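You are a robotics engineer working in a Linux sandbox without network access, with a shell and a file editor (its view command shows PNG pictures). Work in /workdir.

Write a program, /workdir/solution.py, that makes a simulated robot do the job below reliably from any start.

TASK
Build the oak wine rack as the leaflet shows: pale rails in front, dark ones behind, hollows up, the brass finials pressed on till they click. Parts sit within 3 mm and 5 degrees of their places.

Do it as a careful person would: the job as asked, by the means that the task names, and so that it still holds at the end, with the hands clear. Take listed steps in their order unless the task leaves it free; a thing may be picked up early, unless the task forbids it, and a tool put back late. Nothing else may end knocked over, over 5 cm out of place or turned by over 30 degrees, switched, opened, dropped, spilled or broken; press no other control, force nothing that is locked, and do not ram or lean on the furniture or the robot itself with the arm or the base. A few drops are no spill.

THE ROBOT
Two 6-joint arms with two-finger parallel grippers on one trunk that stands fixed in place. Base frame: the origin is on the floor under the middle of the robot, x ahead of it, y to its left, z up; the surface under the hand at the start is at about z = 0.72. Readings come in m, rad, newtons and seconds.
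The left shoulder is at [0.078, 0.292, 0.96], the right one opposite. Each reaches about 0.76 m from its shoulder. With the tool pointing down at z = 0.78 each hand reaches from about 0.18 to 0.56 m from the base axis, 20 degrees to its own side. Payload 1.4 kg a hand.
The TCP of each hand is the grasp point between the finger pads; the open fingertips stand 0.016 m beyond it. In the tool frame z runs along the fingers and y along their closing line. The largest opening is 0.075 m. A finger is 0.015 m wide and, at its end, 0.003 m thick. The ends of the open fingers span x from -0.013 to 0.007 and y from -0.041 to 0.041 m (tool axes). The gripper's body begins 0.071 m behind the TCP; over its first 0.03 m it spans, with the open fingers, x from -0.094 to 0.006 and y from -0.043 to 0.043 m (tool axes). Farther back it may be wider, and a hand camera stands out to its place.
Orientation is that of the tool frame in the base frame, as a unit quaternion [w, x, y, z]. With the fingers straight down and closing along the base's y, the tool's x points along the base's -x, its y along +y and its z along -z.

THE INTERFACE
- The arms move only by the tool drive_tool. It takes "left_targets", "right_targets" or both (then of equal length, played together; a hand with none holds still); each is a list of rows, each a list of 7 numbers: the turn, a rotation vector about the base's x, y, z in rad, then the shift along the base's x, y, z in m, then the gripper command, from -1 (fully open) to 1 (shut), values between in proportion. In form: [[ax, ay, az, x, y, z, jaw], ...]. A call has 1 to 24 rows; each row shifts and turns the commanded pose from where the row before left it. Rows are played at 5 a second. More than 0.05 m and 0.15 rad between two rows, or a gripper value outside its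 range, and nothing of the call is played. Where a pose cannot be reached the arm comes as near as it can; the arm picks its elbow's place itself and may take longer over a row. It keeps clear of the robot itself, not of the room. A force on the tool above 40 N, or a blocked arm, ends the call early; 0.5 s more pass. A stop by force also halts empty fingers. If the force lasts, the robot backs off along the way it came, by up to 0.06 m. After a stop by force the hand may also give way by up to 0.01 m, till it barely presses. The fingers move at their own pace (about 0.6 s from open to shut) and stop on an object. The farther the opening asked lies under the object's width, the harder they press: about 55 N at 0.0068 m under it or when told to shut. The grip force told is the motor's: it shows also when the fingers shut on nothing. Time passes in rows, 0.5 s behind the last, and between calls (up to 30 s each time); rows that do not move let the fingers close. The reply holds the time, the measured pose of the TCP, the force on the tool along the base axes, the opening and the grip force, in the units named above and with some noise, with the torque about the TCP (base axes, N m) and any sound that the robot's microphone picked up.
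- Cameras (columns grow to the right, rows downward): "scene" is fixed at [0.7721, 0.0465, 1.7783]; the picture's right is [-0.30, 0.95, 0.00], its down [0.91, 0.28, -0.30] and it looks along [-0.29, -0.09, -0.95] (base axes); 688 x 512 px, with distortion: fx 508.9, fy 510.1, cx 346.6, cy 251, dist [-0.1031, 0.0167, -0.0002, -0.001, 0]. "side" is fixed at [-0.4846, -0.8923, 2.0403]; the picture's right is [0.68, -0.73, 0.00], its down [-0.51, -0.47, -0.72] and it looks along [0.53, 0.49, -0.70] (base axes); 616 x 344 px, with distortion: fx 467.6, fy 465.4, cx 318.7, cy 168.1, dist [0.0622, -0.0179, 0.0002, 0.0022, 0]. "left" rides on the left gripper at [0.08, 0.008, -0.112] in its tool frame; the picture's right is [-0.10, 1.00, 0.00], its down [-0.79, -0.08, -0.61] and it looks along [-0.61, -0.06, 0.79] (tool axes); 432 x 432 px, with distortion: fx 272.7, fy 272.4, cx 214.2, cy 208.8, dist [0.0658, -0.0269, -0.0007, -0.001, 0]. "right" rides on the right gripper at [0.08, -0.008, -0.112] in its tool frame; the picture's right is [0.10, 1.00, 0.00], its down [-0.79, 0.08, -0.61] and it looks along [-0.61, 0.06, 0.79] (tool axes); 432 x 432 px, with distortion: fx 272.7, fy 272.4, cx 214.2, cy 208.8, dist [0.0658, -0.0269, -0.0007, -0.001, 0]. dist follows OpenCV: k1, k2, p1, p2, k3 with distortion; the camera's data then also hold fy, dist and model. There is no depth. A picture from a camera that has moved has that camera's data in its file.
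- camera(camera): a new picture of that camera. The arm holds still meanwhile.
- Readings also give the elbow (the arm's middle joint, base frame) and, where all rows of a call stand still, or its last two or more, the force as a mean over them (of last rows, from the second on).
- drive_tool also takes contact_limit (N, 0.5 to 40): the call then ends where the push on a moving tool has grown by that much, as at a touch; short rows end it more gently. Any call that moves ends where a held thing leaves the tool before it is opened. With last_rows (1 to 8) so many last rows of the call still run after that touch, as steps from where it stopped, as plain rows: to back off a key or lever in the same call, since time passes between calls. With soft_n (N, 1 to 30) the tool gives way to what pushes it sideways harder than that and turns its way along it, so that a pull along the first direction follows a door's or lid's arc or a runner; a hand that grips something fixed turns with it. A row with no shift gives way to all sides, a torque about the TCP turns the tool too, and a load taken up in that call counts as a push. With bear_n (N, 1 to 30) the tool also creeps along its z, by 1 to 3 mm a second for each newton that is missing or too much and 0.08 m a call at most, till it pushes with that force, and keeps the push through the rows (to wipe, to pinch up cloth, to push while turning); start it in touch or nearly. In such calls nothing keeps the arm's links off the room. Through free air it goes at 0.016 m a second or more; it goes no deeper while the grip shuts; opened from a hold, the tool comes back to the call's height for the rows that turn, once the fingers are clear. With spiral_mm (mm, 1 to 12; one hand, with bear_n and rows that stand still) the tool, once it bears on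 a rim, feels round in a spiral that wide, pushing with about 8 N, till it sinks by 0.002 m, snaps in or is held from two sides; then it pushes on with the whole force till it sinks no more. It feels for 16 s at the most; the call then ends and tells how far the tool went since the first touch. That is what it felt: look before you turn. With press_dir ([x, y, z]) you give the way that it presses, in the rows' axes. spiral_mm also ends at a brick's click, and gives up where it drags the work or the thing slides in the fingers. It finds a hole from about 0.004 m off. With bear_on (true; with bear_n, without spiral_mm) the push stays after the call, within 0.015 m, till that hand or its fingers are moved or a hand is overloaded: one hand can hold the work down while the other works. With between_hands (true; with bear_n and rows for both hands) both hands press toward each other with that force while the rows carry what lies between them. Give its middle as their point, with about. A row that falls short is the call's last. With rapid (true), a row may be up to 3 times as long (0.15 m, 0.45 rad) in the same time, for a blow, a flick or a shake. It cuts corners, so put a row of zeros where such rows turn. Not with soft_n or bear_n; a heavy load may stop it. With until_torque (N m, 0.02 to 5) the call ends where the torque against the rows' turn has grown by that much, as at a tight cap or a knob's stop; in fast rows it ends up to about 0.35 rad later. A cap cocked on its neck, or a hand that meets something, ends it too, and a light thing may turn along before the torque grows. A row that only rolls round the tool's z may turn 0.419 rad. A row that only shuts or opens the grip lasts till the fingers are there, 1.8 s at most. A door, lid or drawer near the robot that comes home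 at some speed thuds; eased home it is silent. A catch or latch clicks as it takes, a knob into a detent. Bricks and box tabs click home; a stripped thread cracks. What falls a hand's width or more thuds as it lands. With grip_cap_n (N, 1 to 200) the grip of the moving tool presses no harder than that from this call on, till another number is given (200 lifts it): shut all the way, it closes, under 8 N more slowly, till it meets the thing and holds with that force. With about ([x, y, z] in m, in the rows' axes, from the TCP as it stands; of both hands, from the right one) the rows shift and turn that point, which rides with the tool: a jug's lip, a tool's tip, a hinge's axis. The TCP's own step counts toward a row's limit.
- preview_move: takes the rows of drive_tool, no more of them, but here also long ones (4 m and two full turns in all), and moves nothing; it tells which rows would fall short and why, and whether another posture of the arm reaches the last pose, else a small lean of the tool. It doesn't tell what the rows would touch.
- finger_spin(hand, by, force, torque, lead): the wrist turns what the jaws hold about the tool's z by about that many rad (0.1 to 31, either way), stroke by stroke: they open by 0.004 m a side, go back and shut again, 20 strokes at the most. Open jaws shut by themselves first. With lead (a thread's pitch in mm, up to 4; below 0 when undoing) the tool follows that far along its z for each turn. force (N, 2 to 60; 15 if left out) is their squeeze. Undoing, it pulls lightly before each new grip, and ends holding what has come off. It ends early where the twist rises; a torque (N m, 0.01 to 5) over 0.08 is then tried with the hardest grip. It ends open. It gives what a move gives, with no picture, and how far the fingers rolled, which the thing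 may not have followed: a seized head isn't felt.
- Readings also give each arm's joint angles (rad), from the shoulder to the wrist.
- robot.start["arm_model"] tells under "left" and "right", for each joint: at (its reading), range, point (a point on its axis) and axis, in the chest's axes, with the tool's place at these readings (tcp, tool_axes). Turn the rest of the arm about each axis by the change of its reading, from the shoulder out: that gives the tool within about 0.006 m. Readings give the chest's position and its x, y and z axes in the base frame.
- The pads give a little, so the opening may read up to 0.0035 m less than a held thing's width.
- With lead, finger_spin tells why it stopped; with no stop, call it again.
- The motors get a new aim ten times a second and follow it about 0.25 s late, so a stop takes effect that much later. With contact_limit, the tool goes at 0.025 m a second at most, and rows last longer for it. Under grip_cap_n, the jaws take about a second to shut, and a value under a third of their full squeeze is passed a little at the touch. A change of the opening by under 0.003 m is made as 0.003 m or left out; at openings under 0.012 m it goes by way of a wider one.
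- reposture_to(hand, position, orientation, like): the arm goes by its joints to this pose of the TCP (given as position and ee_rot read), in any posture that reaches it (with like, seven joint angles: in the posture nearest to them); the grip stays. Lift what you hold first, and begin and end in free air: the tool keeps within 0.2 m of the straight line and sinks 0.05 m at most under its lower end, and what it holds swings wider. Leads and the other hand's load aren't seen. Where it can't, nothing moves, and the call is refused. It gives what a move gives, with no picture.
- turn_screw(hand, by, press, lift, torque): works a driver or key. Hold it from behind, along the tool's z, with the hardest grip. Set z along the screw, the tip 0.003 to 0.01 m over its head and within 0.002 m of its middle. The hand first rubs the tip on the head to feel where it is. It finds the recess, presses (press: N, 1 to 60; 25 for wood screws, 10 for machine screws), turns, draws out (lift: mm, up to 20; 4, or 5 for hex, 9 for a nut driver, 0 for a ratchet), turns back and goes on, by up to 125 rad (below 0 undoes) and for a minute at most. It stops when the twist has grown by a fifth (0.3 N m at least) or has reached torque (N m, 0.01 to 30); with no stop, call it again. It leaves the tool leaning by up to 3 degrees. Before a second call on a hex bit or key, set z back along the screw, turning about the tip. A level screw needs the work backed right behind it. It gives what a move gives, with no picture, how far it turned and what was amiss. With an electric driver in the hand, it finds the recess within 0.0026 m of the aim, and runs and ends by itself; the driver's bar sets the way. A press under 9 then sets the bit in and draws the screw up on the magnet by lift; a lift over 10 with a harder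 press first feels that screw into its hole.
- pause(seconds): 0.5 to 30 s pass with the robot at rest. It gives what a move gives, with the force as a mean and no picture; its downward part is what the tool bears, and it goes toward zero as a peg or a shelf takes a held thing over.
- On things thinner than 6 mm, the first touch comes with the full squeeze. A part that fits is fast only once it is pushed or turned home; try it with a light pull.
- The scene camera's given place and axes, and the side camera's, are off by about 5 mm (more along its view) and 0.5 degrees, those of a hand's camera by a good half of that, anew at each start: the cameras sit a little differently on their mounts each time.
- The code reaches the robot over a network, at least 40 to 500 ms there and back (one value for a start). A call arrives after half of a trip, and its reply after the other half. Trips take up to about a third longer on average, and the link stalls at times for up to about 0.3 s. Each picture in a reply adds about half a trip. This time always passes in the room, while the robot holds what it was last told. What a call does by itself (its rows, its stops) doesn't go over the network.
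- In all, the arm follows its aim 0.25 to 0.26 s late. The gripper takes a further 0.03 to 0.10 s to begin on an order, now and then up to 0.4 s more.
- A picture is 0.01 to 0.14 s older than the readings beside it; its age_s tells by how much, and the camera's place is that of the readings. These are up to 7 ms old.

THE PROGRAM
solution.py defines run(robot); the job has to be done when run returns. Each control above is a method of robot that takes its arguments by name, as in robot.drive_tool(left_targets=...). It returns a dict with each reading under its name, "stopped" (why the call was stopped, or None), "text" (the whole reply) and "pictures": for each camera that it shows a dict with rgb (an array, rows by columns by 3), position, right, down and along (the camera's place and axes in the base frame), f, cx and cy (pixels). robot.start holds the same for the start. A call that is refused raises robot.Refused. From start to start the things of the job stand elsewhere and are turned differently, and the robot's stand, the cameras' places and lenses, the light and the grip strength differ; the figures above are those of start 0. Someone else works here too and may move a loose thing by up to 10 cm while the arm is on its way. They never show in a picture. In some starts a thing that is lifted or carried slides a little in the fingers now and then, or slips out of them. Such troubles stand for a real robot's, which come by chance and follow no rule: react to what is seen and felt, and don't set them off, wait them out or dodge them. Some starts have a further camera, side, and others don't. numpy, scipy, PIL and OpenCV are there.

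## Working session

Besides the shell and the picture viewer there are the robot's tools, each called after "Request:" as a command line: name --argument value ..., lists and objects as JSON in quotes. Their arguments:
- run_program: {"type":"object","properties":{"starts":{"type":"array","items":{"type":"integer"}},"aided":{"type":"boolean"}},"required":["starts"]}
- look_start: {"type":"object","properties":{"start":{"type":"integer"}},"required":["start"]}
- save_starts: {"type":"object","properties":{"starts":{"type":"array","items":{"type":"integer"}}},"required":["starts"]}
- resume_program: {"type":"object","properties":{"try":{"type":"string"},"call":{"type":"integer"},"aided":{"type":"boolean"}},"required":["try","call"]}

Start 0 reads:
clock: 0.0
left_position: [0.2842, 0.1747, 0.9962]
left_ee_rot: [0.003, 0.001, 1.0, -0.008]
left_contact_force: [0.4, -0.1, -0.1]
left_ft_torque: [0.01, -0.01, 0.01]
left_gripper_width: 0.0749
left_grasp_force: 0.0
left_joint angles: [0.429, 0.082, 0.0, 1.676, 1.374, 1.559, 0.429]
left_elbow: [0.098, 0.2832, 1.2231]
right_position: [0.3159, -0.1091, 0.9897]
right_ee_rot: [0.005, -0.001, 1.0, 0.01]
right_contact_force: [-0.1, 0.2, -0.3]
right_ft_torque: [0.0, 0.08, -0.01]
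right_gripper_width: 0.0749
right_grasp_force: 0.0
right_joint angles: [0.562, 0.307, 0.0, 1.429, 1.386, 1.559, 0.56]
right_elbow: [0.1441, -0.2469, 1.212]
chest position: [0.0002, -0.0, 0.9601]
chest axes: [[1.0, -0.0004, 0.0], [0.0004, 1.0, 0.0], [0.0, 0.0, 1.0]]
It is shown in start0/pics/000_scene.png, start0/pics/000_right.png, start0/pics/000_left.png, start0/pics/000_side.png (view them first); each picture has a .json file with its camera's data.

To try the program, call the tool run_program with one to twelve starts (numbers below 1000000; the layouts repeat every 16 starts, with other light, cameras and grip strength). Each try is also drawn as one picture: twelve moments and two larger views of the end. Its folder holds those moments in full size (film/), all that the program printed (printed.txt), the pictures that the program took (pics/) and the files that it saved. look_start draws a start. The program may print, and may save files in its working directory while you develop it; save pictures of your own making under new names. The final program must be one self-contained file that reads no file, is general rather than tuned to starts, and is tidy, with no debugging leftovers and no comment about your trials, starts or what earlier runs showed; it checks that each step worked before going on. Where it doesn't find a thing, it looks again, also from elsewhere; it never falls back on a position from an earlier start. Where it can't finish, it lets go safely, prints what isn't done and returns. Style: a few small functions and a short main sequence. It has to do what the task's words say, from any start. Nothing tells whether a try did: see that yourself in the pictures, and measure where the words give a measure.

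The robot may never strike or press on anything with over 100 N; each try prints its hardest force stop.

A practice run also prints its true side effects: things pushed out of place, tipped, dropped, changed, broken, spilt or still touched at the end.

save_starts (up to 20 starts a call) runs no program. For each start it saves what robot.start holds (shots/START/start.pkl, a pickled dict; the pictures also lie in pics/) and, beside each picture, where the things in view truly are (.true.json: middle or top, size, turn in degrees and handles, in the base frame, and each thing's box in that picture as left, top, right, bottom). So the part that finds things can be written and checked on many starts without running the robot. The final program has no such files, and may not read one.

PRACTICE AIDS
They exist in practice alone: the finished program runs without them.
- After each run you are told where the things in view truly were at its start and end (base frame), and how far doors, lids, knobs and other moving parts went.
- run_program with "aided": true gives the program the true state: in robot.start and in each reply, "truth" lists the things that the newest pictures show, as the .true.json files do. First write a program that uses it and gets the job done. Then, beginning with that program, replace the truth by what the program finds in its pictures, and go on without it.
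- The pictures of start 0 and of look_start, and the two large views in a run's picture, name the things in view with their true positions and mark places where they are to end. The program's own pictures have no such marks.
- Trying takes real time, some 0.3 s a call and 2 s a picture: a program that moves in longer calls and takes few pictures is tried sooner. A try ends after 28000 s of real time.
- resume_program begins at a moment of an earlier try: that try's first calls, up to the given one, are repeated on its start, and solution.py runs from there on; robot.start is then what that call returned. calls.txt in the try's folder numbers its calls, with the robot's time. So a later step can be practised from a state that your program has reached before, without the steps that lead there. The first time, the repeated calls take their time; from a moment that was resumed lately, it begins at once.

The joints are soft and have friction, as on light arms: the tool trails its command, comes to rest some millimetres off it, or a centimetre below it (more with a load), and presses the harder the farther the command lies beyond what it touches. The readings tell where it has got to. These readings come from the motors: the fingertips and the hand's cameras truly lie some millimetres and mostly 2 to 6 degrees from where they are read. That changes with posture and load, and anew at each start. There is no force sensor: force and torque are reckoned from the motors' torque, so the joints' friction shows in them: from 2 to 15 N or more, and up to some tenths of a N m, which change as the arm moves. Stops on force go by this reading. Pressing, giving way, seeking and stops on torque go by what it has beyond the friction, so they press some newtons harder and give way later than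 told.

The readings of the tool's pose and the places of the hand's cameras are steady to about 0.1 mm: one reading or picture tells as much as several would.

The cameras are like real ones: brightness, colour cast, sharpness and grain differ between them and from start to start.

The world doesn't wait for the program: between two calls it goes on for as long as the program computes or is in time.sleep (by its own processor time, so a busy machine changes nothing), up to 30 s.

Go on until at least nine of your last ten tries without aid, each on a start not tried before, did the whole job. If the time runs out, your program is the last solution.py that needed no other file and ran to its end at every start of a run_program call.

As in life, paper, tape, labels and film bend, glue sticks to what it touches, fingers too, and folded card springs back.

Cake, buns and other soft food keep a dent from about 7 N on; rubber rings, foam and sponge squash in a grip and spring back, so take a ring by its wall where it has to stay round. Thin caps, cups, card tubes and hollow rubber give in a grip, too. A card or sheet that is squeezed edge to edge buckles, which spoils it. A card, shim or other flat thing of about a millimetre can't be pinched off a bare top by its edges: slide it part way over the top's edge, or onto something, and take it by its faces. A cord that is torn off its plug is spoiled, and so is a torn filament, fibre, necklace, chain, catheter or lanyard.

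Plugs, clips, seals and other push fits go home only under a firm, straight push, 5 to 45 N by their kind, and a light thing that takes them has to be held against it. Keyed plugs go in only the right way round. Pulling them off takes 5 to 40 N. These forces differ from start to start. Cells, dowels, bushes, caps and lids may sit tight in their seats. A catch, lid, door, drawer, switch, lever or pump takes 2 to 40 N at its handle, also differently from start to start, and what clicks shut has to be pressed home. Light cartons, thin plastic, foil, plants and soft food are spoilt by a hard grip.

```bash
cd /workdir; ls -laR . | head -60; for f in start0/pics/*.json; do echo $f; cat $f; echo; done; nproc; free -g; python3 -c "import numpy, scipy, cv2, PIL; print(numpy.__version__, scipy.__version__, cv2.__version__, PIL.__version__)"; python3 --version
```

```text
.:
total 16
drwxr-xr-x  4 agent agent 4096 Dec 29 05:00 .
drwxr-xr-x 22 root  root  4096 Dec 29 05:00 ..
drwxr-xr-x  2 agent agent 4096 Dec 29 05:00 pics
drwxr-xr-x  3 agent agent 4096 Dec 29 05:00 start0

./pics:
total 8
drwxr-xr-x 2 agent agent 4096 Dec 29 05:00 .
drwxr-xr-x 4 agent agent 4096 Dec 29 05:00 ..

./start0:
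total 12
drwxr-xr-x 3 agent agent 4096 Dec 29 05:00 .
drwxr-xr-x 4 agent agent 4096 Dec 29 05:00 ..
drwxr-xr-x 2 agent agent 4096 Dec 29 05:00 pics

./start0/pics:
total 1416
drwxr-xr-x 2 agent agent   4096 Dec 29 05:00 .
drwxr-xr-x 3 agent agent   4096 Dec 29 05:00 ..
-rw-r--r-- 1 agent agent    277 Jan  1  1970 000_left.json
-rw-r--r-- 1 agent agent 271186 Jan  1  1970 000_left.png
-rw-r--r-- 1 agent agent    277 Jan  1  1970 000_right.json
-rw-r--r-- 1 agent agent 249641 Jan  1  1970 000_right.png
-rw-r--r-- 1 agent agent    273 Jan  1  1970 000_scene.json
-rw-r--r-- 1 agent agent 518730 Jan  1  1970 000_scene.png
-rw-r--r-- 1 agent agent    276 Jan  1  1970 000_side.json
-rw-r--r-- 1 agent agent 378319 Jan  1  1970 000_side.png
start0/pics/000_left.json
{"position": [0.2035, 0.1845, 1.1075], "right": [0.097, 0.9952, -0.0132], "down": [0.7848, -0.0683, 0.616], "along": [0.6122, -0.0701, -0.7876], "f": 272.7, "cx": 214.2, "cy": 208.8, "fy": 272.4, "dist": [0.0658, -0.0269, -0.0007, -0.001, 0], "model": "radial", "age_s": 0.019}
start0/pics/000_right.json
{"position": [0.235, -0.1188, 1.1006], "right": [-0.1004, 0.9948, 0.0204], "down": [0.7813, 0.0661, 0.6207], "along": [0.6161, 0.0783, -0.7838], "f": 272.7, "cx": 214.2, "cy": 208.8, "fy": 272.4, "dist": [0.0658, -0.0269, -0.0007, -0.001, 0], "model": "radial", "age_s": 0.019}
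start0/pics/000_scene.json
{"position": [0.7721, 0.0465, 1.7783], "right": [-0.297, 0.9549, 0.0], "down": [0.9099, 0.283, -0.3032], "along": [-0.2895, -0.09, -0.9529], "f": 508.9, "cx": 346.6, "cy": 251.0, "fy": 510.1, "dist": [-0.1031, 0.0167, -0.0002, -0.001, 0], "model": "radial", "age_s": 0.058}
start0/pics/000_side.json
{"position": [-0.4846, -0.8923, 2.0403], "right": [0.679, -0.7341, 0.0], "down": [-0.5111, -0.4727, -0.7179], "along": [0.527, 0.4874, -0.6962], "f": 467.6, "cx": 318.7, "cy": 168.1, "fy": 465.4, "dist": [0.0622, -0.0179, 0.0002, 0.0022, 0], "model": "radial", "age_s": 0.097}
2
               total        used        free      shared  buff/cache   available
Mem:               3           0           3           0           0           3
Swap:              0           0           0
2.3.5 1.16.1 4.12.0 12.3.0
Python 3.13.15
```

View /workdir/start0/pics/000_scene.png

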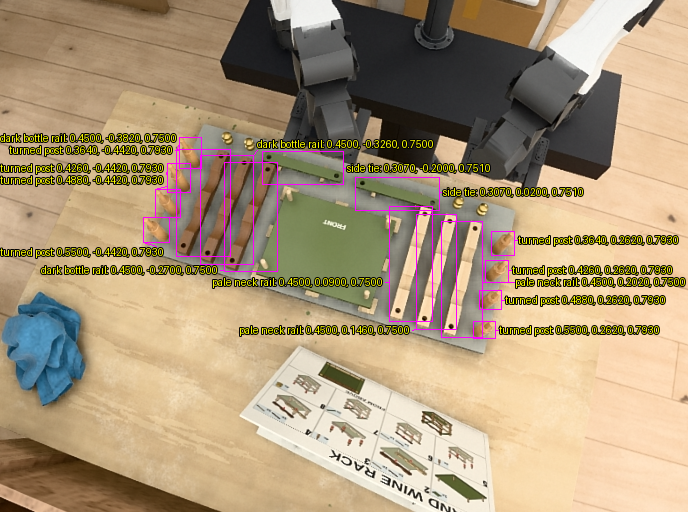

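View /workdir/start0/pics/000_right.png

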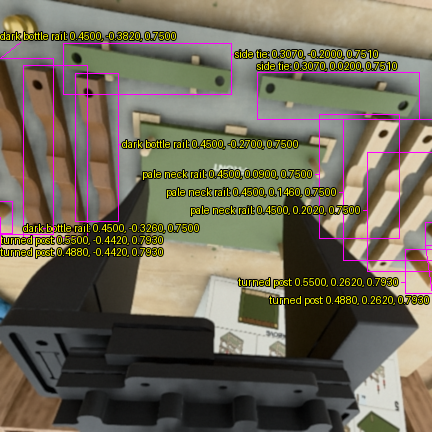

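View /workdir/start0/pics/000_left.png

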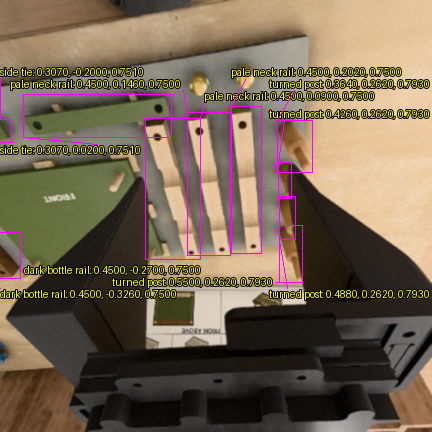

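View /workdir/start0/pics/000_side.png

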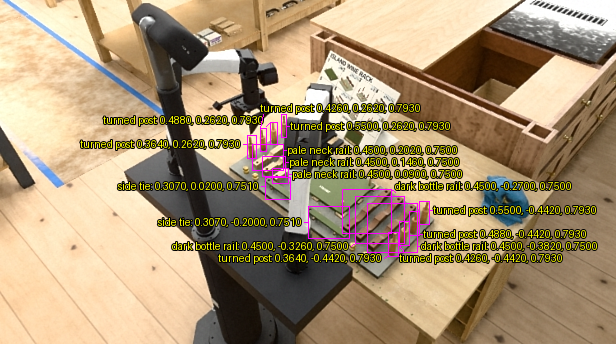

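Request:
save_starts --starts '[0,1,2,3,4,5,6,7,8,9,10,11,12,13,14,15]'

```text
shots/0: start.pkl, pics/000_scene.true.json, pics/000_right.true.json, pics/000_left.true.json, pics/000_side.true.json
shots/1: start.pkl, pics/000_scene.true.json, pics/000_right.true.json, pics/000_left.true.json, pics/000_side.true.json
shots/2: start.pkl, pics/000_scene.true.json, pics/000_right.true.json, pics/000_left.true.json, pics/000_side.true.json
shots/3: start.pkl, pics/000_scene.true.json, pics/000_right.true.json, pics/000_left.true.json, pics/000_side.true.json
shots/4: start.pkl, pics/000_scene.true.json, pics/000_right.true.json, pics/000_left.true.json, pics/000_side.true.json
shots/5: start.pkl, pics/000_scene.true.json, pics/000_right.true.json, pics/000_left.true.json, pics/000_side.true.json
shots/6: start.pkl, pics/000_scene.true.json, pics/000_right.true.json, pics/000_left.true.json, pics/000_side.true.json
shots/7: start.pkl, pics/000_scene.true.json, pics/000_right.true.json, pics/000_left.true.json, pics/000_side.true.json
shots/8: start.pkl, pics/000_scene.true.json, pics/000_right.true.json, pics/000_left.true.json, pics/000_side.true.json
shots/9: start.pkl, pics/000_scene.true.json, pics/000_right.true.json, pics/000_left.true.json, pics/000_side.true.json
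shots/10: start.pkl, pics/000_scene.true.json, pics/000_right.true.json, pics/000_left.true.json, pics/000_side.true.json
shots/11: start.pkl, pics/000_scene.true.json, pics/000_right.true.json, pics/000_left.true.json, pics/000_side.true.json
shots/12: start.pkl, pics/000_scene.true.json, pics/000_right.true.json, pics/000_left.true.json, pics/000_side.true.json
shots/13: start.pkl, pics/000_scene.true.json, pics/000_right.true.json, pics/000_left.true.json, pics/000_side.true.json
shots/14: start.pkl, pics/000_scene.true.json, pics/000_right.true.json, pics/000_left.true.json, pics/000_side.true.json
shots/15: start.pkl, pics/000_scene.true.json, pics/000_right.true.json, pics/000_left.true.json, pics/000_side.true.json
```

Request:
look_start --start 1

```text
clock: 0.0
left_position: [0.3252, 0.2256, 0.9964]
left_ee_rot: [0.0, 0.001, 1.0, 0.006]
left_contact_force: [-0.7, -0.5, -0.2]
left_ft_torque: [0.03, -0.01, 0.0]
left_gripper_width: 0.075
left_grasp_force: 0.1
left_joint angles: [0.243, 0.178, 0.0, 1.567, 1.398, 1.583, 0.241]
left_elbow: [0.1249, 0.2839, 1.2201]
right_position: [0.2829, -0.4285, 1.0034]
right_ee_rot: [-0.009, 0.002, 1.0, -0.006]
right_contact_force: [-0.2, 0.9, 0.1]
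right_ft_torque: [0.02, 0.03, -0.02]
right_gripper_width: 0.075
right_grasp_force: 0.1
right_joint angles: [-0.438, 0.105, 0.0, 1.625, 1.422, 1.59, -0.435]
right_elbow: [0.103, -0.32, 1.223]
chest position: [0.0001, 0.0001, 0.9599]
chest axes: [[1.0, -0.0004, 0.0], [0.0004, 1.0, 0.0], [0.0, 0.0, 1.0]]
pictures: runs/002_start1/pics/000_scene.png, runs/002_start1/pics/000_right.png, runs/002_start1/pics/000_left.png, runs/002_start1/pics/000_side.png
```

```bash
cd /workdir; ls -R shots/0; cat shots/0/pics/000_scene.true.json; echo; python3 -c "
import pickle
s=pickle.load(open('shots/0/start.pkl','rb'))
for k,v in s.items():
    if k=='pictures':
        for c,p in v.items(): print(c,{kk:(vv if kk!='rgb' else vv.shape) for kk,vv in p.items()})
    else: print(k,':',v)
"
```

```text
shots/0:
pics
start.pkl

shots/0/pics:
000_left.json
000_left.png
000_left.true.json
000_right.json
000_right.png
000_right.true.json
000_scene.json
000_scene.png
000_scene.true.json
000_side.json
000_side.png
000_side.true.json
{"time_s": 0.0, "things": [{"name": "pale neck rail", "centre": [0.45, 0.09, 0.75], "size": [0.25, 0.024, 0.024], "yaw": 0.0, "tilt": 0, "foot_top_z": [0.738, 0.762], "box": [389, 206, 432, 321]}, {"name": "dark bottle rail", "centre": [0.45, -0.27, 0.75], "size": [0.25, 0.024, 0.024], "yaw": 0.0, "tilt": 0, "foot_top_z": [0.738, 0.762], "box": [224, 162, 277, 271]}, {"name": "turned post", "centre": [0.55, 0.262, 0.793], "size": [0.024, 0.024, 0.11], "yaw": -90.0, "tilt": 0, "foot_top_z": [0.738, 0.848], "box": [473, 321, 495, 338]}, {"name": "turned post", "centre": [0.488, 0.262, 0.793], "size": [0.024, 0.024, 0.11], "yaw": -90.0, "tilt": 0, "foot_top_z": [0.738, 0.848], "box": [479, 290, 501, 309]}, {"name": "turned post", "centre": [0.426, 0.262, 0.793], "size":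 [0.024, 0.024, 0.11], "yaw": -90.0, "tilt": 0, "foot_top_z": [0.738, 0.848], "box": [485, 260, 508, 282]}, {"name": "turned post", "centre": [0.364, 0.262, 0.793], "size": [0.024, 0.024, 0.11], "yaw": -90.0, "tilt": 0, "foot_top_z": [0.738, 0.848], "box": [491, 231, 514, 255]}, {"name": "pale neck rail", "centre": [0.45, 0.146, 0.75], "size": [0.25, 0.024, 0.024], "yaw": 0.0, "tilt": 0, "foot_top_z": [0.738, 0.762], "box": [416, 214, 456, 329]}, {"name": "dark bottle rail", "centre": [0.45, -0.326, 0.75], "size": [0.25, 0.024, 0.024], "yaw": 0.0, "tilt": 0, "foot_top_z": [0.738, 0.762], "box": [200, 155, 253, 264]}, {"name": "turned post", "centre": [0.55, -0.442, 0.793], "size": [0.024, 0.024, 0.11], "yaw": -90.0, "tilt": 0, "foot_top_z": [0.738, 0.848], "box": [143, 217, 169, 242]}, {"name": "turned post", "centre": [0.488, -0.442, 0.793], "size": [0.024, 0.024, 0.11], "yaw": -90.0, "tilt": 0, "foot_top_z": [0.738, 0.848], "box": [155, 189, 180, 217]}, {"name": "turned post", "centre": [0.426, -0.442, 0.793], "size": [0.024, 0.024, 0.11], "yaw": -90.0, "tilt": 0, "foot_top_z": [0.738, 0.848], "box": [167, 163, 190, 192]}, {"name": "turned post", "centre": [0.364, -0.442, 0.793], "size": [0.024, 0.024, 0.11], "yaw": -90.0, "tilt": 0, "foot_top_z": [0.738, 0.848], "box": [179, 137, 201, 168]}, {"name": "pale neck rail", "centre": [0.45, 0.202, 0.75], "size": [0.25, 0.024, 0.024], "yaw": 0.0, "tilt": 0, "foot_top_z": [0.738, 0.762], "box": [441, 221, 482, 337]}, {"name": "dark bottle rail", "centre": [0.45, -0.382, 0.75], "size": [0.25, 0.024, 0.024], "yaw": 0.0, "tilt": 0, "foot_top_z": [0.738, 0.762], "box": [176, 149, 230, 256]}, {"name": "side tie", "centre": [0.307, 0.02, 0.751], "size": [0.024, 0.184, 0.008], "yaw": 0.0, "tilt": 0, "foot_top_z": [0.747, 0.755], "box":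 [355, 177, 439, 210]}, {"name": "side tie", "centre": [0.307, -0.2, 0.751], "size": [0.024, 0.184, 0.008], "yaw": 0.0, "tilt": 0, "foot_top_z": [0.747, 0.755], "box": [262, 151, 343, 184]}]}
stopped : None
text : clock: 0.0
left_position: [0.2842, 0.1747, 0.9962]
left_ee_rot: [0.003, 0.001, 1.0, -0.008]
left_contact_force: [0.4, -0.1, -0.1]
left_ft_torque: [0.01, -0.01, 0.01]
left_gripper_width: 0.0749
left_grasp_force: 0.0
left_joint angles: [0.429, 0.082, 0.0, 1.676, 1.374, 1.559, 0.429]
left_elbow: [0.098, 0.2832, 1.2231]
right_position: [0.3159, -0.1091, 0.9897]
right_ee_rot: [0.005, -0.001, 1.0, 0.01]
right_contact_force: [-0.1, 0.2, -0.3]
right_ft_torque: [0.0, 0.08, -0.01]
right_gripper_width: 0.0749
right_grasp_force: 0.0
right_joint angles: [0.562, 0.307, 0.0, 1.429, 1.386, 1.559, 0.56]
right_elbow: [0.1441, -0.2469, 1.212]
chest position: [0.0002, -0.0, 0.9601]
chest axes: [[1.0, -0.0004, 0.0], [0.0004, 1.0, 0.0], [0.0, 0.0, 1.0]]
clock : 0.0
left_position : [0.2842, 0.1747, 0.9962]
left_ee_rot : [0.003, 0.001, 1.0, -0.008]
left_contact_force : [0.4, -0.1, -0.1]
left_ft_torque : [0.01, -0.01, 0.01]
left_gripper_width : 0.0749
left_grasp_force : 0.0
left_joint angles : [0.429, 0.082, 0.0, 1.676, 1.374, 1.559, 0.429]
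left_elbow : [0.098, 0.2832, 1.2231]
right_position : [0.3159, -0.1091, 0.9897]
right_ee_rot : [0.005, -0.001, 1.0, 0.01]
right_contact_force : [-0.1, 0.2, -0.3]
right_ft_torque : [0.0, 0.08, -0.01]
right_gripper_width : 0.0749
right_grasp_force : 0.0
right_joint angles : [0.562, 0.307, 0.0, 1.429, 1.386, 1.559, 0.56]
right_elbow : [0.1441, -0.2469, 1.212]
chest position : [0.0002, -0.0, 0.9601]
chest axes : [[1.0, -0.0004, 0.0], [0.0004, 1.0, 0.0], [0.0, 0.0, 1.0]]
scene {'position': array([0.7721, 0.0465, 1.7783]), 'right': array([-0.297 ,  0.9549,  0.    ]), 'down': array([ 0.9099,  0.283 , -0.3032]), 'along': array([-0.2895, -0.09  , -0.9529]), 'f': 508.9, 'cx': 346.6, 'cy': 251.0, 'fy': 510.1, 'dist': array([-0.1031,  0.0167, -0.0002, -0.001 ,  0.    ]), 'model': 'radial', 'age_s': 0.058, 'rgb': (512, 688, 3)}
right {'position': array([ 0.235 , -0.1188,  1.1006]), 'right': array([-0.1004,  0.9948,  0.0204]), 'down': array([0.7813, 0.0661, 0.6207]), 'along': array([ 0.6161,  0.0783, -0.7838]), 'f': 272.7, 'cx': 214.2, 'cy': 208.8, 'fy': 272.4, 'dist': array([ 0.0658, -0.0269, -0.0007, -0.001 ,  0.    ]), 'model': 'radial', 'age_s': 0.019, 'rgb': (432, 432, 3)}
left {'position': array([0.2035, 0.1845, 1.1075]), 'right': array([ 0.097 ,  0.9952, -0.0132]), 'down': array([ 0.7848, -0.0683,  0.616 ]), 'along': array([ 0.6122, -0.0701, -0.7876]), 'f': 272.7, 'cx': 214.2, 'cy': 208.8, 'fy': 272.4, 'dist': array([ 0.0658, -0.0269, -0.0007, -0.001 ,  0.    ]), 'model': 'radial', 'age_s': 0.019, 'rgb': (432, 432, 3)}
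side {'position': array([-0.4846, -0.8923,  2.0403]), 'right': array([ 0.679 , -0.7341,  0.    ]), 'down': array([-0.5111, -0.4727, -0.7179]), 'along': array([ 0.527 ,  0.4874, -0.6962]), 'f': 467.6, 'cx': 318.7, 'cy': 168.1, 'fy': 465.4, 'dist': array([ 0.0622, -0.0179,  0.0002,  0.0022,  0.    ]), 'model': 'radial', 'age_s': 0.097, 'rgb': (344, 616, 3)}
arm_model : {'left': {'at': [0.42987, 0.08168, 0.0, 1.67552, 1.37375, 1.55875, 0.42935], 'range': [[-2.58309, 3.01942], [-1.53589, 2.05949], [0.0, 0.0], [0.03491, 3.05433], [-1.53589, 1.53589], [0.03491, 3.10669], [-2.05949, 2.05949]], 'point': [[0.06, 0.3, -0.0409], [0.0782, 0.2916, 0.0], [0.0782, 0.2916, 0.0], [0.0978, 0.2827, 0.2631], [0.3267, 0.1777, 0.2767], [0.3633, 0.1609, 0.2031], [0.3276, 0.1768, 0.1674]], 'axis': [[0.0, 0.0, -1.0], [0.4168, 0.909, 0.0], [0.0, 0.0, 0.0], [0.4168, 0.909, 0.0], [0.4168, 0.909, 0.0], [0.9089, -0.4168, 0.0107], [-0.0047, 0.0154, 0.9999]], 'slides': [False, False, False, False, False, False, False], 'tcp': [0.2842, 0.1748, 0.0362], 'tool_axes': [[-1.0, 0.0006, -0.0047], [0.0007, 0.9999, -0.0154], [0.0047, -0.0154, -0.9999]]}, 'right': {'at': [0.562, 0.30665, 0.0, 1.42942, 1.38649, 1.55928, 0.55973], 'range': [[-2.58309, 3.01942], [-1.53589, 2.05949], [0.0, 0.0], [0.03491, 3.05433], [-1.53589, 1.53589], [0.03491, 3.10669], [-2.05949, 2.05949]], 'point': [[0.06, -0.3, -0.0409], [0.0769, -0.2893, 0.0], [0.0769, -0.2893, 0.0], [0.1444, -0.2469, 0.2517], [0.3572, -0.1128, 0.2705], [0.3918, -0.0911, 0.1973], [0.3587, -0.1114, 0.1613]], 'axis': [[0.0, 0.0, 1.0], [-0.5329, 0.8462, 0.0], [0.0, 0.0, 0.0], [-0.5329, 0.8462, 0.0], [-0.5329, 0.8462, 0.0], [-0.8461, -0.5328, -0.0189], [0.0099, 0.0198, -0.9998]], 'slides': [False, False, False, False, False, False, False], 'tcp': [0.316, -0.1089,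 0.0299], 'tool_axes': [[-1.0, -0.0022, -0.0099], [-0.0024, 0.9998, 0.0198], [0.0099, 0.0198, -0.9998]]}}
```

View /workdir/runs/002_start1/pics/000_scene.png

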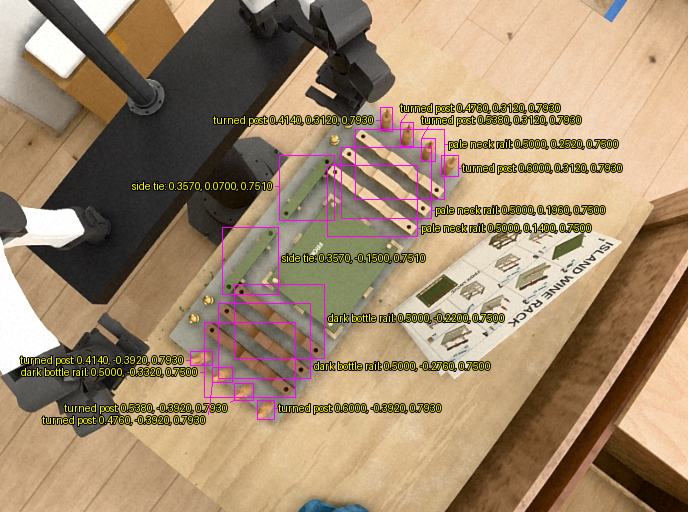

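```bash
cd /workdir; mkdir -p v; python3 -c "
import json,pickle,numpy as np,cv2
for s in range(16):
    t=json.load(open(f'shots/{s}/pics/000_scene.true.json'))['things']
    st=pickle.load(open(f'shots/{s}/start.pkl','rb'))
    print(s,list(st['pictures']),st['pictures']['scene']['rgb'].shape,st['pictures']['scene']['position'],st['pictures']['scene']['f'],st['pictures']['left']['rgb'].shape,st['pictures']['left']['f'],st['chest position'], st['left_position'], st['right_position'])
    d={}
    for x in t: d.setdefault(x['name'],[]).append((x['centre'],x['yaw']))
    for k,v in d.items(): print('   ',k,v, [x['size'] for x in t if x['name']==k][0])
ims=[]
for s in range(16):
    im=cv2.imread(f'shots/{s}/pics/000_scene.png'); im=cv2.resize(im,(688,512)); cv2.putText(im,str(s),(10,30),0,1,(0,0,255),2); ims.append(im)
for k in range(4):
    cv2.imwrite(f'v/scenes{k}.png',np.vstack([np.hstack(ims[4*k:4*k+2]),np.hstack(ims[4*k+2:4*k+4])]))
"
```

```text
0 ['scene', 'right', 'left', 'side'] (512, 688, 3) [0.7721 0.0465 1.7783] 508.9 (432, 432, 3) 272.7 [0.0002, -0.0, 0.9601] [0.2842, 0.1747, 0.9962] [0.3159, -0.1091, 0.9897]
    pale neck rail [([0.45, 0.09, 0.75], 0.0), ([0.45, 0.146, 0.75], 0.0), ([0.45, 0.202, 0.75], 0.0)] [0.25, 0.024, 0.024]
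    dark bottle rail [([0.45, -0.27, 0.75], 0.0), ([0.45, -0.326, 0.75], 0.0), ([0.45, -0.382, 0.75], 0.0)] [0.25, 0.024, 0.024]
    turned post [([0.55, 0.262, 0.793], -90.0), ([0.488, 0.262, 0.793], -90.0), ([0.426, 0.262, 0.793], -90.0), ([0.364, 0.262, 0.793], -90.0), ([0.55, -0.442, 0.793], -90.0), ([0.488, -0.442, 0.793], -90.0), ([0.426, -0.442, 0.793], -90.0), ([0.364, -0.442, 0.793], -90.0)] [0.024, 0.024, 0.11]
    side tie [([0.307, 0.02, 0.751], 0.0), ([0.307, -0.2, 0.751], 0.0)] [0.024, 0.184, 0.008]
1 ['scene', 'right', 'left', 'side'] (512, 688, 3) [ 0.6163 -0.0957  1.8568] 472.0 (432, 432, 3) 272.7 [0.0001, 0.0001, 0.9599] [0.3252, 0.2256, 0.9964] [0.2829, -0.4285, 1.0034]
    pale neck rail [([0.5, 0.14, 0.75], 0.0), ([0.5, 0.196, 0.75], 0.0), ([0.5, 0.252, 0.75], 0.0)] [0.25, 0.024, 0.024]
    dark bottle rail [([0.5, -0.22, 0.75], 0.0), ([0.5, -0.276, 0.75], 0.0), ([0.5, -0.332, 0.75], 0.0)] [0.25, 0.024, 0.024]
    turned post [([0.6, 0.312, 0.793], -90.0), ([0.538, 0.312, 0.793], -90.0), ([0.476, 0.312, 0.793], -90.0), ([0.414, 0.312, 0.793], -90.0), ([0.6, -0.392, 0.793], -90.0), ([0.538, -0.392, 0.793], -90.0), ([0.476, -0.392, 0.793], -90.0), ([0.414, -0.392, 0.793], -90.0)] [0.024, 0.024, 0.11]
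    side tie [([0.357, 0.07, 0.751], 0.0), ([0.357, -0.15, 0.751], 0.0)] [0.024, 0.184, 0.008]
2 ['scene', 'right', 'left', 'side'] (512, 688, 3) [0.7833 0.1157 1.8531] 503.6 (432, 432, 3) 272.7 [-0.0001, 0.0, 0.9599] [0.3171, 0.2384, 0.9904] [0.2914, -0.4108, 0.955]
    pale neck rail [([0.55, 0.19, 0.75], 0.0), ([0.55, 0.246, 0.75], 0.0), ([0.55, 0.302, 0.75], 0.0)] [0.25, 0.024, 0.024]
    dark bottle rail [([0.55, -0.17, 0.75], 0.0), ([0.55, -0.226, 0.75], 0.0), ([0.55, -0.282, 0.75], 0.0)] [0.25, 0.024, 0.024]
    turned post [([0.65, 0.362, 0.793], -90.0), ([0.588, 0.362, 0.793], -90.0), ([0.526, 0.362, 0.793], -90.0), ([0.464, 0.362, 0.793], -90.0), ([0.65, -0.342, 0.793], -90.0), ([0.588, -0.342, 0.793], -90.0), ([0.526, -0.342, 0.793], -90.0), ([0.464, -0.342, 0.793], -90.0)] [0.024, 0.024, 0.11]
    side tie [([0.407, 0.12, 0.751], 0.0), ([0.407, -0.1, 0.751], 0.0)] [0.024, 0.184, 0.008]
3 ['scene', 'right', 'left', 'side'] (512, 688, 3) [0.6999 0.1452 1.7704] 429.7 (432, 432, 3) 272.7 [0.0001, -0.0001, 0.96] [0.2655, 0.0727, 0.9974] [0.2586, -0.4727, 1.0189]
    pale neck rail [([0.5, 0.04, 0.75], 0.0), ([0.5, 0.096, 0.75], 0.0), ([0.5, 0.152, 0.75], 0.0)] [0.25, 0.024, 0.024]
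    dark bottle rail [([0.5, -0.32, 0.75], 0.0), ([0.5, -0.376, 0.75], 0.0), ([0.5, -0.432, 0.75], 0.0)] [0.25, 0.024, 0.024]
    turned post [([0.6, 0.212, 0.793], -90.0), ([0.538, 0.212, 0.793], -90.0), ([0.476, 0.212, 0.793], -90.0), ([0.414, 0.212, 0.793], -90.0), ([0.6, -0.492, 0.793], -90.0), ([0.538, -0.492, 0.793], -90.0), ([0.476, -0.492, 0.793], -90.0), ([0.414, -0.492, 0.793], -90.0)] [0.024, 0.024, 0.11]
    side tie [([0.357, -0.03, 0.751], 0.0), ([0.357, -0.25, 0.751], 0.0)] [0.024, 0.184, 0.008]
4 ['scene', 'right', 'left', 'side'] (512, 688, 3) [ 0.5645 -0.243   2.1933] 593.2 (432, 432, 3) 272.7 [-0.0001, 0.0001, 0.9599] [0.2988, 0.1541, 0.9803] [0.3205, -0.1017, 0.9584]
    pale neck rail [([0.45, 0.09, 0.75], 0.0), ([0.45, 0.146, 0.75], 0.0), ([0.45, 0.202, 0.75], 0.0)] [0.25, 0.024, 0.024]
    dark bottle rail [([0.45, -0.27, 0.75], 0.0), ([0.45, -0.326, 0.75], 0.0), ([0.45, -0.382, 0.75], 0.0)] [0.25, 0.024, 0.024]
    turned post [([0.55, 0.262, 0.793], -90.0), ([0.488, 0.262, 0.793], -90.0), ([0.426, 0.262, 0.793], -90.0), ([0.364, 0.262, 0.793], -90.0), ([0.55, -0.442, 0.793], -90.0), ([0.488, -0.442, 0.793], -90.0), ([0.426, -0.442, 0.793], -90.0), ([0.364, -0.442, 0.793], -90.0)] [0.024, 0.024, 0.11]
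    side tie [([0.307, 0.02, 0.751], 0.0), ([0.307, -0.2, 0.751], 0.0)] [0.024, 0.184, 0.008]
5 ['scene', 'right', 'left', 'side'] (512, 688, 3) [ 0.6466 -0.3082  1.7963] 466.8 (432, 432, 3) 272.7 [-0.0001, -0.0001, 0.9601] [0.3146, 0.1089, 0.9588] [0.3071, -0.1302, 0.9842]
    pale neck rail [([0.45, 0.04, 0.75], 0.0), ([0.45, 0.096, 0.75], 0.0), ([0.45, 0.152, 0.75], 0.0)] [0.25, 0.024, 0.024]
    dark bottle rail [([0.45, -0.32, 0.75], 0.0), ([0.45, -0.376, 0.75], 0.0), ([0.45, -0.432, 0.75], 0.0)] [0.25, 0.024, 0.024]
    turned post [([0.55, 0.212, 0.793], -90.0), ([0.488, 0.212, 0.793], -90.0), ([0.426, 0.212, 0.793], -90.0), ([0.364, 0.212, 0.793], -90.0), ([0.55, -0.492, 0.793], -90.0), ([0.488, -0.492, 0.793], -90.0), ([0.426, -0.492, 0.793], -90.0), ([0.364, -0.492, 0.793], -90.0)] [0.024, 0.024, 0.11]
    side tie [([0.307, -0.03, 0.751], 0.0), ([0.307, -0.25, 0.751], 0.0)] [0.024, 0.184, 0.008]
6 ['scene', 'right', 'left', 'side'] (512, 688, 3) [ 0.1851 -0.2637  1.762 ] 515.8 (432, 432, 3) 272.7 [0.0001, 0.0, 0.9599] [0.2906, 0.2668, 0.9575] [0.2943, -0.4068, 0.9545]
    pale neck rail [([0.5, 0.19, 0.75], 0.0), ([0.5, 0.246, 0.75], 0.0), ([0.5, 0.302, 0.75], 0.0)] [0.25, 0.024, 0.024]
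    dark bottle rail [([0.5, -0.17, 0.75], 0.0), ([0.5, -0.226, 0.75], 0.0), ([0.5, -0.282, 0.75], 0.0)] [0.25, 0.024, 0.024]
    turned post [([0.6, 0.362, 0.793], -90.0), ([0.538, 0.362, 0.793], -90.0), ([0.476, 0.362, 0.793], -90.0), ([0.414, 0.362, 0.793], -90.0), ([0.6, -0.342, 0.793], -90.0), ([0.538, -0.342, 0.793], -90.0), ([0.476, -0.342, 0.793], -90.0), ([0.414, -0.342, 0.793], -90.0)] [0.024, 0.024, 0.11]
    side tie [([0.357, 0.12, 0.751], 0.0), ([0.357, -0.1, 0.751], 0.0)] [0.024, 0.184, 0.008]
7 ['scene', 'right', 'left', 'side'] (512, 688, 3) [ 0.6662 -0.0762  1.7882] 533.5 (432, 432, 3) 272.7 [0.0, 0.0001, 0.9602] [0.2897, 0.272, 0.9999] [0.272, -0.0016, 0.9594]
    pale neck rail [([0.45, 0.24, 0.75], 0.0), ([0.45, 0.296, 0.75], 0.0), ([0.45, 0.352, 0.75], 0.0)] [0.25, 0.024, 0.024]
    dark bottle rail [([0.45, -0.12, 0.75], 0.0), ([0.45, -0.176, 0.75], 0.0), ([0.45, -0.232, 0.75], 0.0)] [0.25, 0.024, 0.024]
    turned post [([0.55, 0.412, 0.793], -90.0), ([0.488, 0.412, 0.793], -90.0), ([0.426, 0.412, 0.793], -90.0), ([0.364, 0.412, 0.793], -90.0), ([0.55, -0.292, 0.793], -90.0), ([0.488, -0.292, 0.793], -90.0), ([0.426, -0.292, 0.793], -90.0), ([0.364, -0.292, 0.793], -90.0)] [0.024, 0.024, 0.11]
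    side tie [([0.307, 0.17, 0.751], 0.0), ([0.307, -0.05, 0.751], 0.0)] [0.024, 0.184, 0.008]
8 ['scene', 'right', 'left', 'side'] (512, 688, 3) [ 0.121  -0.0389  1.8279] 460.7 (432, 432, 3) 272.7 [0.0, -0.0001, 0.9602] [0.2525, 0.4765, 0.9771] [0.2688, -0.0716, 1.009]
    pale neck rail [([0.5, 0.09, 0.75], 0.0), ([0.5, 0.146, 0.75], 0.0), ([0.5, 0.202, 0.75], 0.0)] [0.25, 0.024, 0.024]
    dark bottle rail [([0.5, -0.27, 0.75], 0.0), ([0.5, -0.326, 0.75], 0.0), ([0.5, -0.382, 0.75], 0.0)] [0.25, 0.024, 0.024]
    turned post [([0.6, 0.262, 0.793], -90.0), ([0.538, 0.262, 0.793], -90.0), ([0.476, 0.262, 0.793], -90.0), ([0.414, 0.262, 0.793], -90.0), ([0.6, -0.442, 0.793], -90.0), ([0.538, -0.442, 0.793], -90.0), ([0.476, -0.442, 0.793], -90.0), ([0.414, -0.442, 0.793], -90.0)] [0.024, 0.024, 0.11]
    side tie [([0.357, 0.02, 0.751], 0.0), ([0.357, -0.2, 0.751], 0.0)] [0.024, 0.184, 0.008]
9 ['scene', 'right', 'left', 'side'] (512, 688, 3) [ 0.743  -0.0508  1.7696] 545.7 (432, 432, 3) 272.7 [-0.0001, 0.0001, 0.9601] [0.2907, 0.1628, 0.9865] [0.2881, -0.426, 0.9952]
    pale neck rail [([0.45, 0.14, 0.75], 0.0), ([0.45, 0.196, 0.75], 0.0), ([0.45, 0.252, 0.75], 0.0)] [0.25, 0.024, 0.024]
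    dark bottle rail [([0.45, -0.22, 0.75], 0.0), ([0.45, -0.276, 0.75], 0.0), ([0.45, -0.332, 0.75], 0.0)] [0.25, 0.024, 0.024]
    turned post [([0.55, 0.312, 0.793], -90.0), ([0.488, 0.312, 0.793], -90.0), ([0.426, 0.312, 0.793], -90.0), ([0.364, 0.312, 0.793], -90.0), ([0.55, -0.392, 0.793], -90.0), ([0.488, -0.392, 0.793], -90.0), ([0.426, -0.392, 0.793], -90.0), ([0.364, -0.392, 0.793], -90.0)] [0.024, 0.024, 0.11]
    side tie [([0.307, 0.07, 0.751], 0.0), ([0.307, -0.15, 0.751], 0.0)] [0.024, 0.184, 0.008]
10 ['scene', 'right', 'left', 'side'] (512, 688, 3) [ 0.2572 -0.2323  1.7688] 491.8 (432, 432, 3) 272.7 [-0.0, -0.0, 0.96] [0.2964, 0.1529, 1.0253] [0.3147, -0.1178, 0.9579]
    pale neck rail [([0.45, 0.09, 0.75], 0.0), ([0.45, 0.146, 0.75], 0.0), ([0.45, 0.202, 0.75], 0.0)] [0.25, 0.024, 0.024]
    dark bottle rail [([0.45, -0.27, 0.75], 0.0), ([0.45, -0.326, 0.75], 0.0), ([0.45, -0.382, 0.75], 0.0)] [0.25, 0.024, 0.024]
    turned post [([0.55, 0.262, 0.793], -90.0), ([0.488, 0.262, 0.793], -90.0), ([0.426, 0.262, 0.793], -90.0), ([0.364, 0.262, 0.793], -90.0), ([0.55, -0.442, 0.793], -90.0), ([0.488, -0.442, 0.793], -90.0), ([0.426, -0.442, 0.793], -90.0), ([0.364, -0.442, 0.793], -90.0)] [0.024, 0.024, 0.11]
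    side tie [([0.307, 0.02, 0.751], 0.0), ([0.307, -0.2, 0.751], 0.0)] [0.024, 0.184, 0.008]
11 ['scene', 'right', 'left', 'side'] (512, 688, 3) [ 0.3598 -0.2905  1.7838] 438.9 (432, 432, 3) 272.7 [0.0, 0.0002, 0.9601] [0.3199, 0.2242, 1.006] [0.2943, -0.4127, 0.9543]
    pale neck rail [([0.55, 0.19, 0.75], 0.0), ([0.55, 0.246, 0.75], 0.0), ([0.55, 0.302, 0.75], 0.0)] [0.25, 0.024, 0.024]
    dark bottle rail [([0.55, -0.17, 0.75], 0.0), ([0.55, -0.226, 0.75], 0.0), ([0.55, -0.282, 0.75], 0.0)] [0.25, 0.024, 0.024]
    turned post [([0.65, 0.362, 0.793], -90.0), ([0.588, 0.362, 0.793], -90.0), ([0.526, 0.362, 0.793], -90.0), ([0.464, 0.362, 0.793], -90.0), ([0.65, -0.342, 0.793], -90.0), ([0.588, -0.342, 0.793], -90.0), ([0.526, -0.342, 0.793], -90.0), ([0.464, -0.342, 0.793], -90.0)] [0.024, 0.024, 0.11]
    side tie [([0.407, 0.12, 0.751], 0.0), ([0.407, -0.1, 0.751], 0.0)] [0.024, 0.184, 0.008]
12 ['scene', 'right', 'left', 'side'] (512, 688, 3) [ 0.2085 -0.1097  1.7582] 503.8 (432, 432, 3) 272.7 [0.0, -0.0001, 0.9601] [0.3117, 0.3751, 1.0229] [0.2714, -0.0181, 0.9586]
    pale neck rail [([0.45, 0.24, 0.75], 0.0), ([0.45, 0.296, 0.75], 0.0), ([0.45, 0.352, 0.75], 0.0)] [0.25, 0.024, 0.024]
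    dark bottle rail [([0.45, -0.12, 0.75], 0.0), ([0.45, -0.176, 0.75], 0.0), ([0.45, -0.232, 0.75], 0.0)] [0.25, 0.024, 0.024]
    turned post [([0.55, 0.412, 0.793], -90.0), ([0.488, 0.412, 0.793], -90.0), ([0.426, 0.412, 0.793], -90.0), ([0.364, 0.412, 0.793], -90.0), ([0.55, -0.292, 0.793], -90.0), ([0.488, -0.292, 0.793], -90.0), ([0.426, -0.292, 0.793], -90.0), ([0.364, -0.292, 0.793], -90.0)] [0.024, 0.024, 0.11]
    side tie [([0.307, 0.17, 0.751], 0.0), ([0.307, -0.05, 0.751], 0.0)] [0.024, 0.184, 0.008]
13 ['scene', 'right', 'left', 'side'] (512, 688, 3) [0.6741 0.0388 1.8414] 576.4 (432, 432, 3) 272.7 [0.0001, 0.0, 0.9601] [0.3075, 0.2509, 1.0039] [0.3047, -0.385, 0.9542]
    pale neck rail [([0.5, 0.24, 0.75], 0.0), ([0.5, 0.296, 0.75], 0.0), ([0.5, 0.352, 0.75], 0.0)] [0.25, 0.024, 0.024]
    dark bottle rail [([0.5, -0.12, 0.75], 0.0), ([0.5, -0.176, 0.75], 0.0), ([0.5, -0.232, 0.75], 0.0)] [0.25, 0.024, 0.024]
    turned post [([0.6, 0.412, 0.793], -90.0), ([0.538, 0.412, 0.793], -90.0), ([0.476, 0.412, 0.793], -90.0), ([0.414, 0.412, 0.793], -90.0), ([0.6, -0.292, 0.793], -90.0), ([0.538, -0.292, 0.793], -90.0), ([0.476, -0.292, 0.793], -90.0), ([0.414, -0.292, 0.793], -90.0)] [0.024, 0.024, 0.11]
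    side tie [([0.357, 0.17, 0.751], 0.0), ([0.357, -0.05, 0.751], 0.0)] [0.024, 0.184, 0.008]
14 ['scene', 'right', 'left', 'side'] (512, 688, 3) [ 0.13   -0.1602  1.7877] 520.5 (432, 432, 3) 272.7 [-0.0, -0.0001, 0.9599] [0.3171, 0.2366, 1.0116] [0.3005, -0.3893, 0.9551]
    pale neck rail [([0.4, 0.19, 0.75], 0.0), ([0.4, 0.246, 0.75], 0.0), ([0.4, 0.302, 0.75], 0.0)] [0.25, 0.024, 0.024]
    dark bottle rail [([0.4, -0.17, 0.75], 0.0), ([0.4, -0.226, 0.75], 0.0), ([0.4, -0.282, 0.75], 0.0)] [0.25, 0.024, 0.024]
    turned post [([0.5, 0.362, 0.793], -90.0), ([0.438, 0.362, 0.793], -90.0), ([0.376, 0.362, 0.793], -90.0), ([0.314, 0.362, 0.793], -90.0), ([0.5, -0.342, 0.793], -90.0), ([0.438, -0.342, 0.793], -90.0), ([0.376, -0.342, 0.793], -90.0), ([0.314, -0.342, 0.793], -90.0)] [0.024, 0.024, 0.11]
    side tie [([0.257, 0.12, 0.751], 0.0), ([0.257, -0.1, 0.751], 0.0)] [0.024, 0.184, 0.008]
15 ['scene', 'right', 'left', 'side'] (512, 688, 3) [0.6331 0.0237 1.8413] 486.1 (432, 432, 3) 272.7 [-0.0001, -0.0001, 0.96] [0.2308, 0.4969, 1.0072] [0.3264, -0.0788, 0.9575]
    pale neck rail [([0.45, 0.14, 0.75], 0.0), ([0.45, 0.196, 0.75], 0.0), ([0.45, 0.252, 0.75], 0.0)] [0.25, 0.024, 0.024]
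    dark bottle rail [([0.45, -0.22, 0.75], 0.0), ([0.45, -0.276, 0.75], 0.0), ([0.45, -0.332, 0.75], 0.0)] [0.25, 0.024, 0.024]
    turned post [([0.55, 0.312, 0.793], -90.0), ([0.488, 0.312, 0.793], -90.0), ([0.426, 0.312, 0.793], -90.0), ([0.364, 0.312, 0.793], -90.0), ([0.55, -0.392, 0.793], -90.0), ([0.488, -0.392, 0.793], -90.0), ([0.426, -0.392, 0.793], -90.0), ([0.364, -0.392, 0.793], -90.0)] [0.024, 0.024, 0.11]
    side tie [([0.307, 0.07, 0.751], 0.0), ([0.307, -0.15, 0.751], 0.0)] [0.024, 0.184, 0.008]
```

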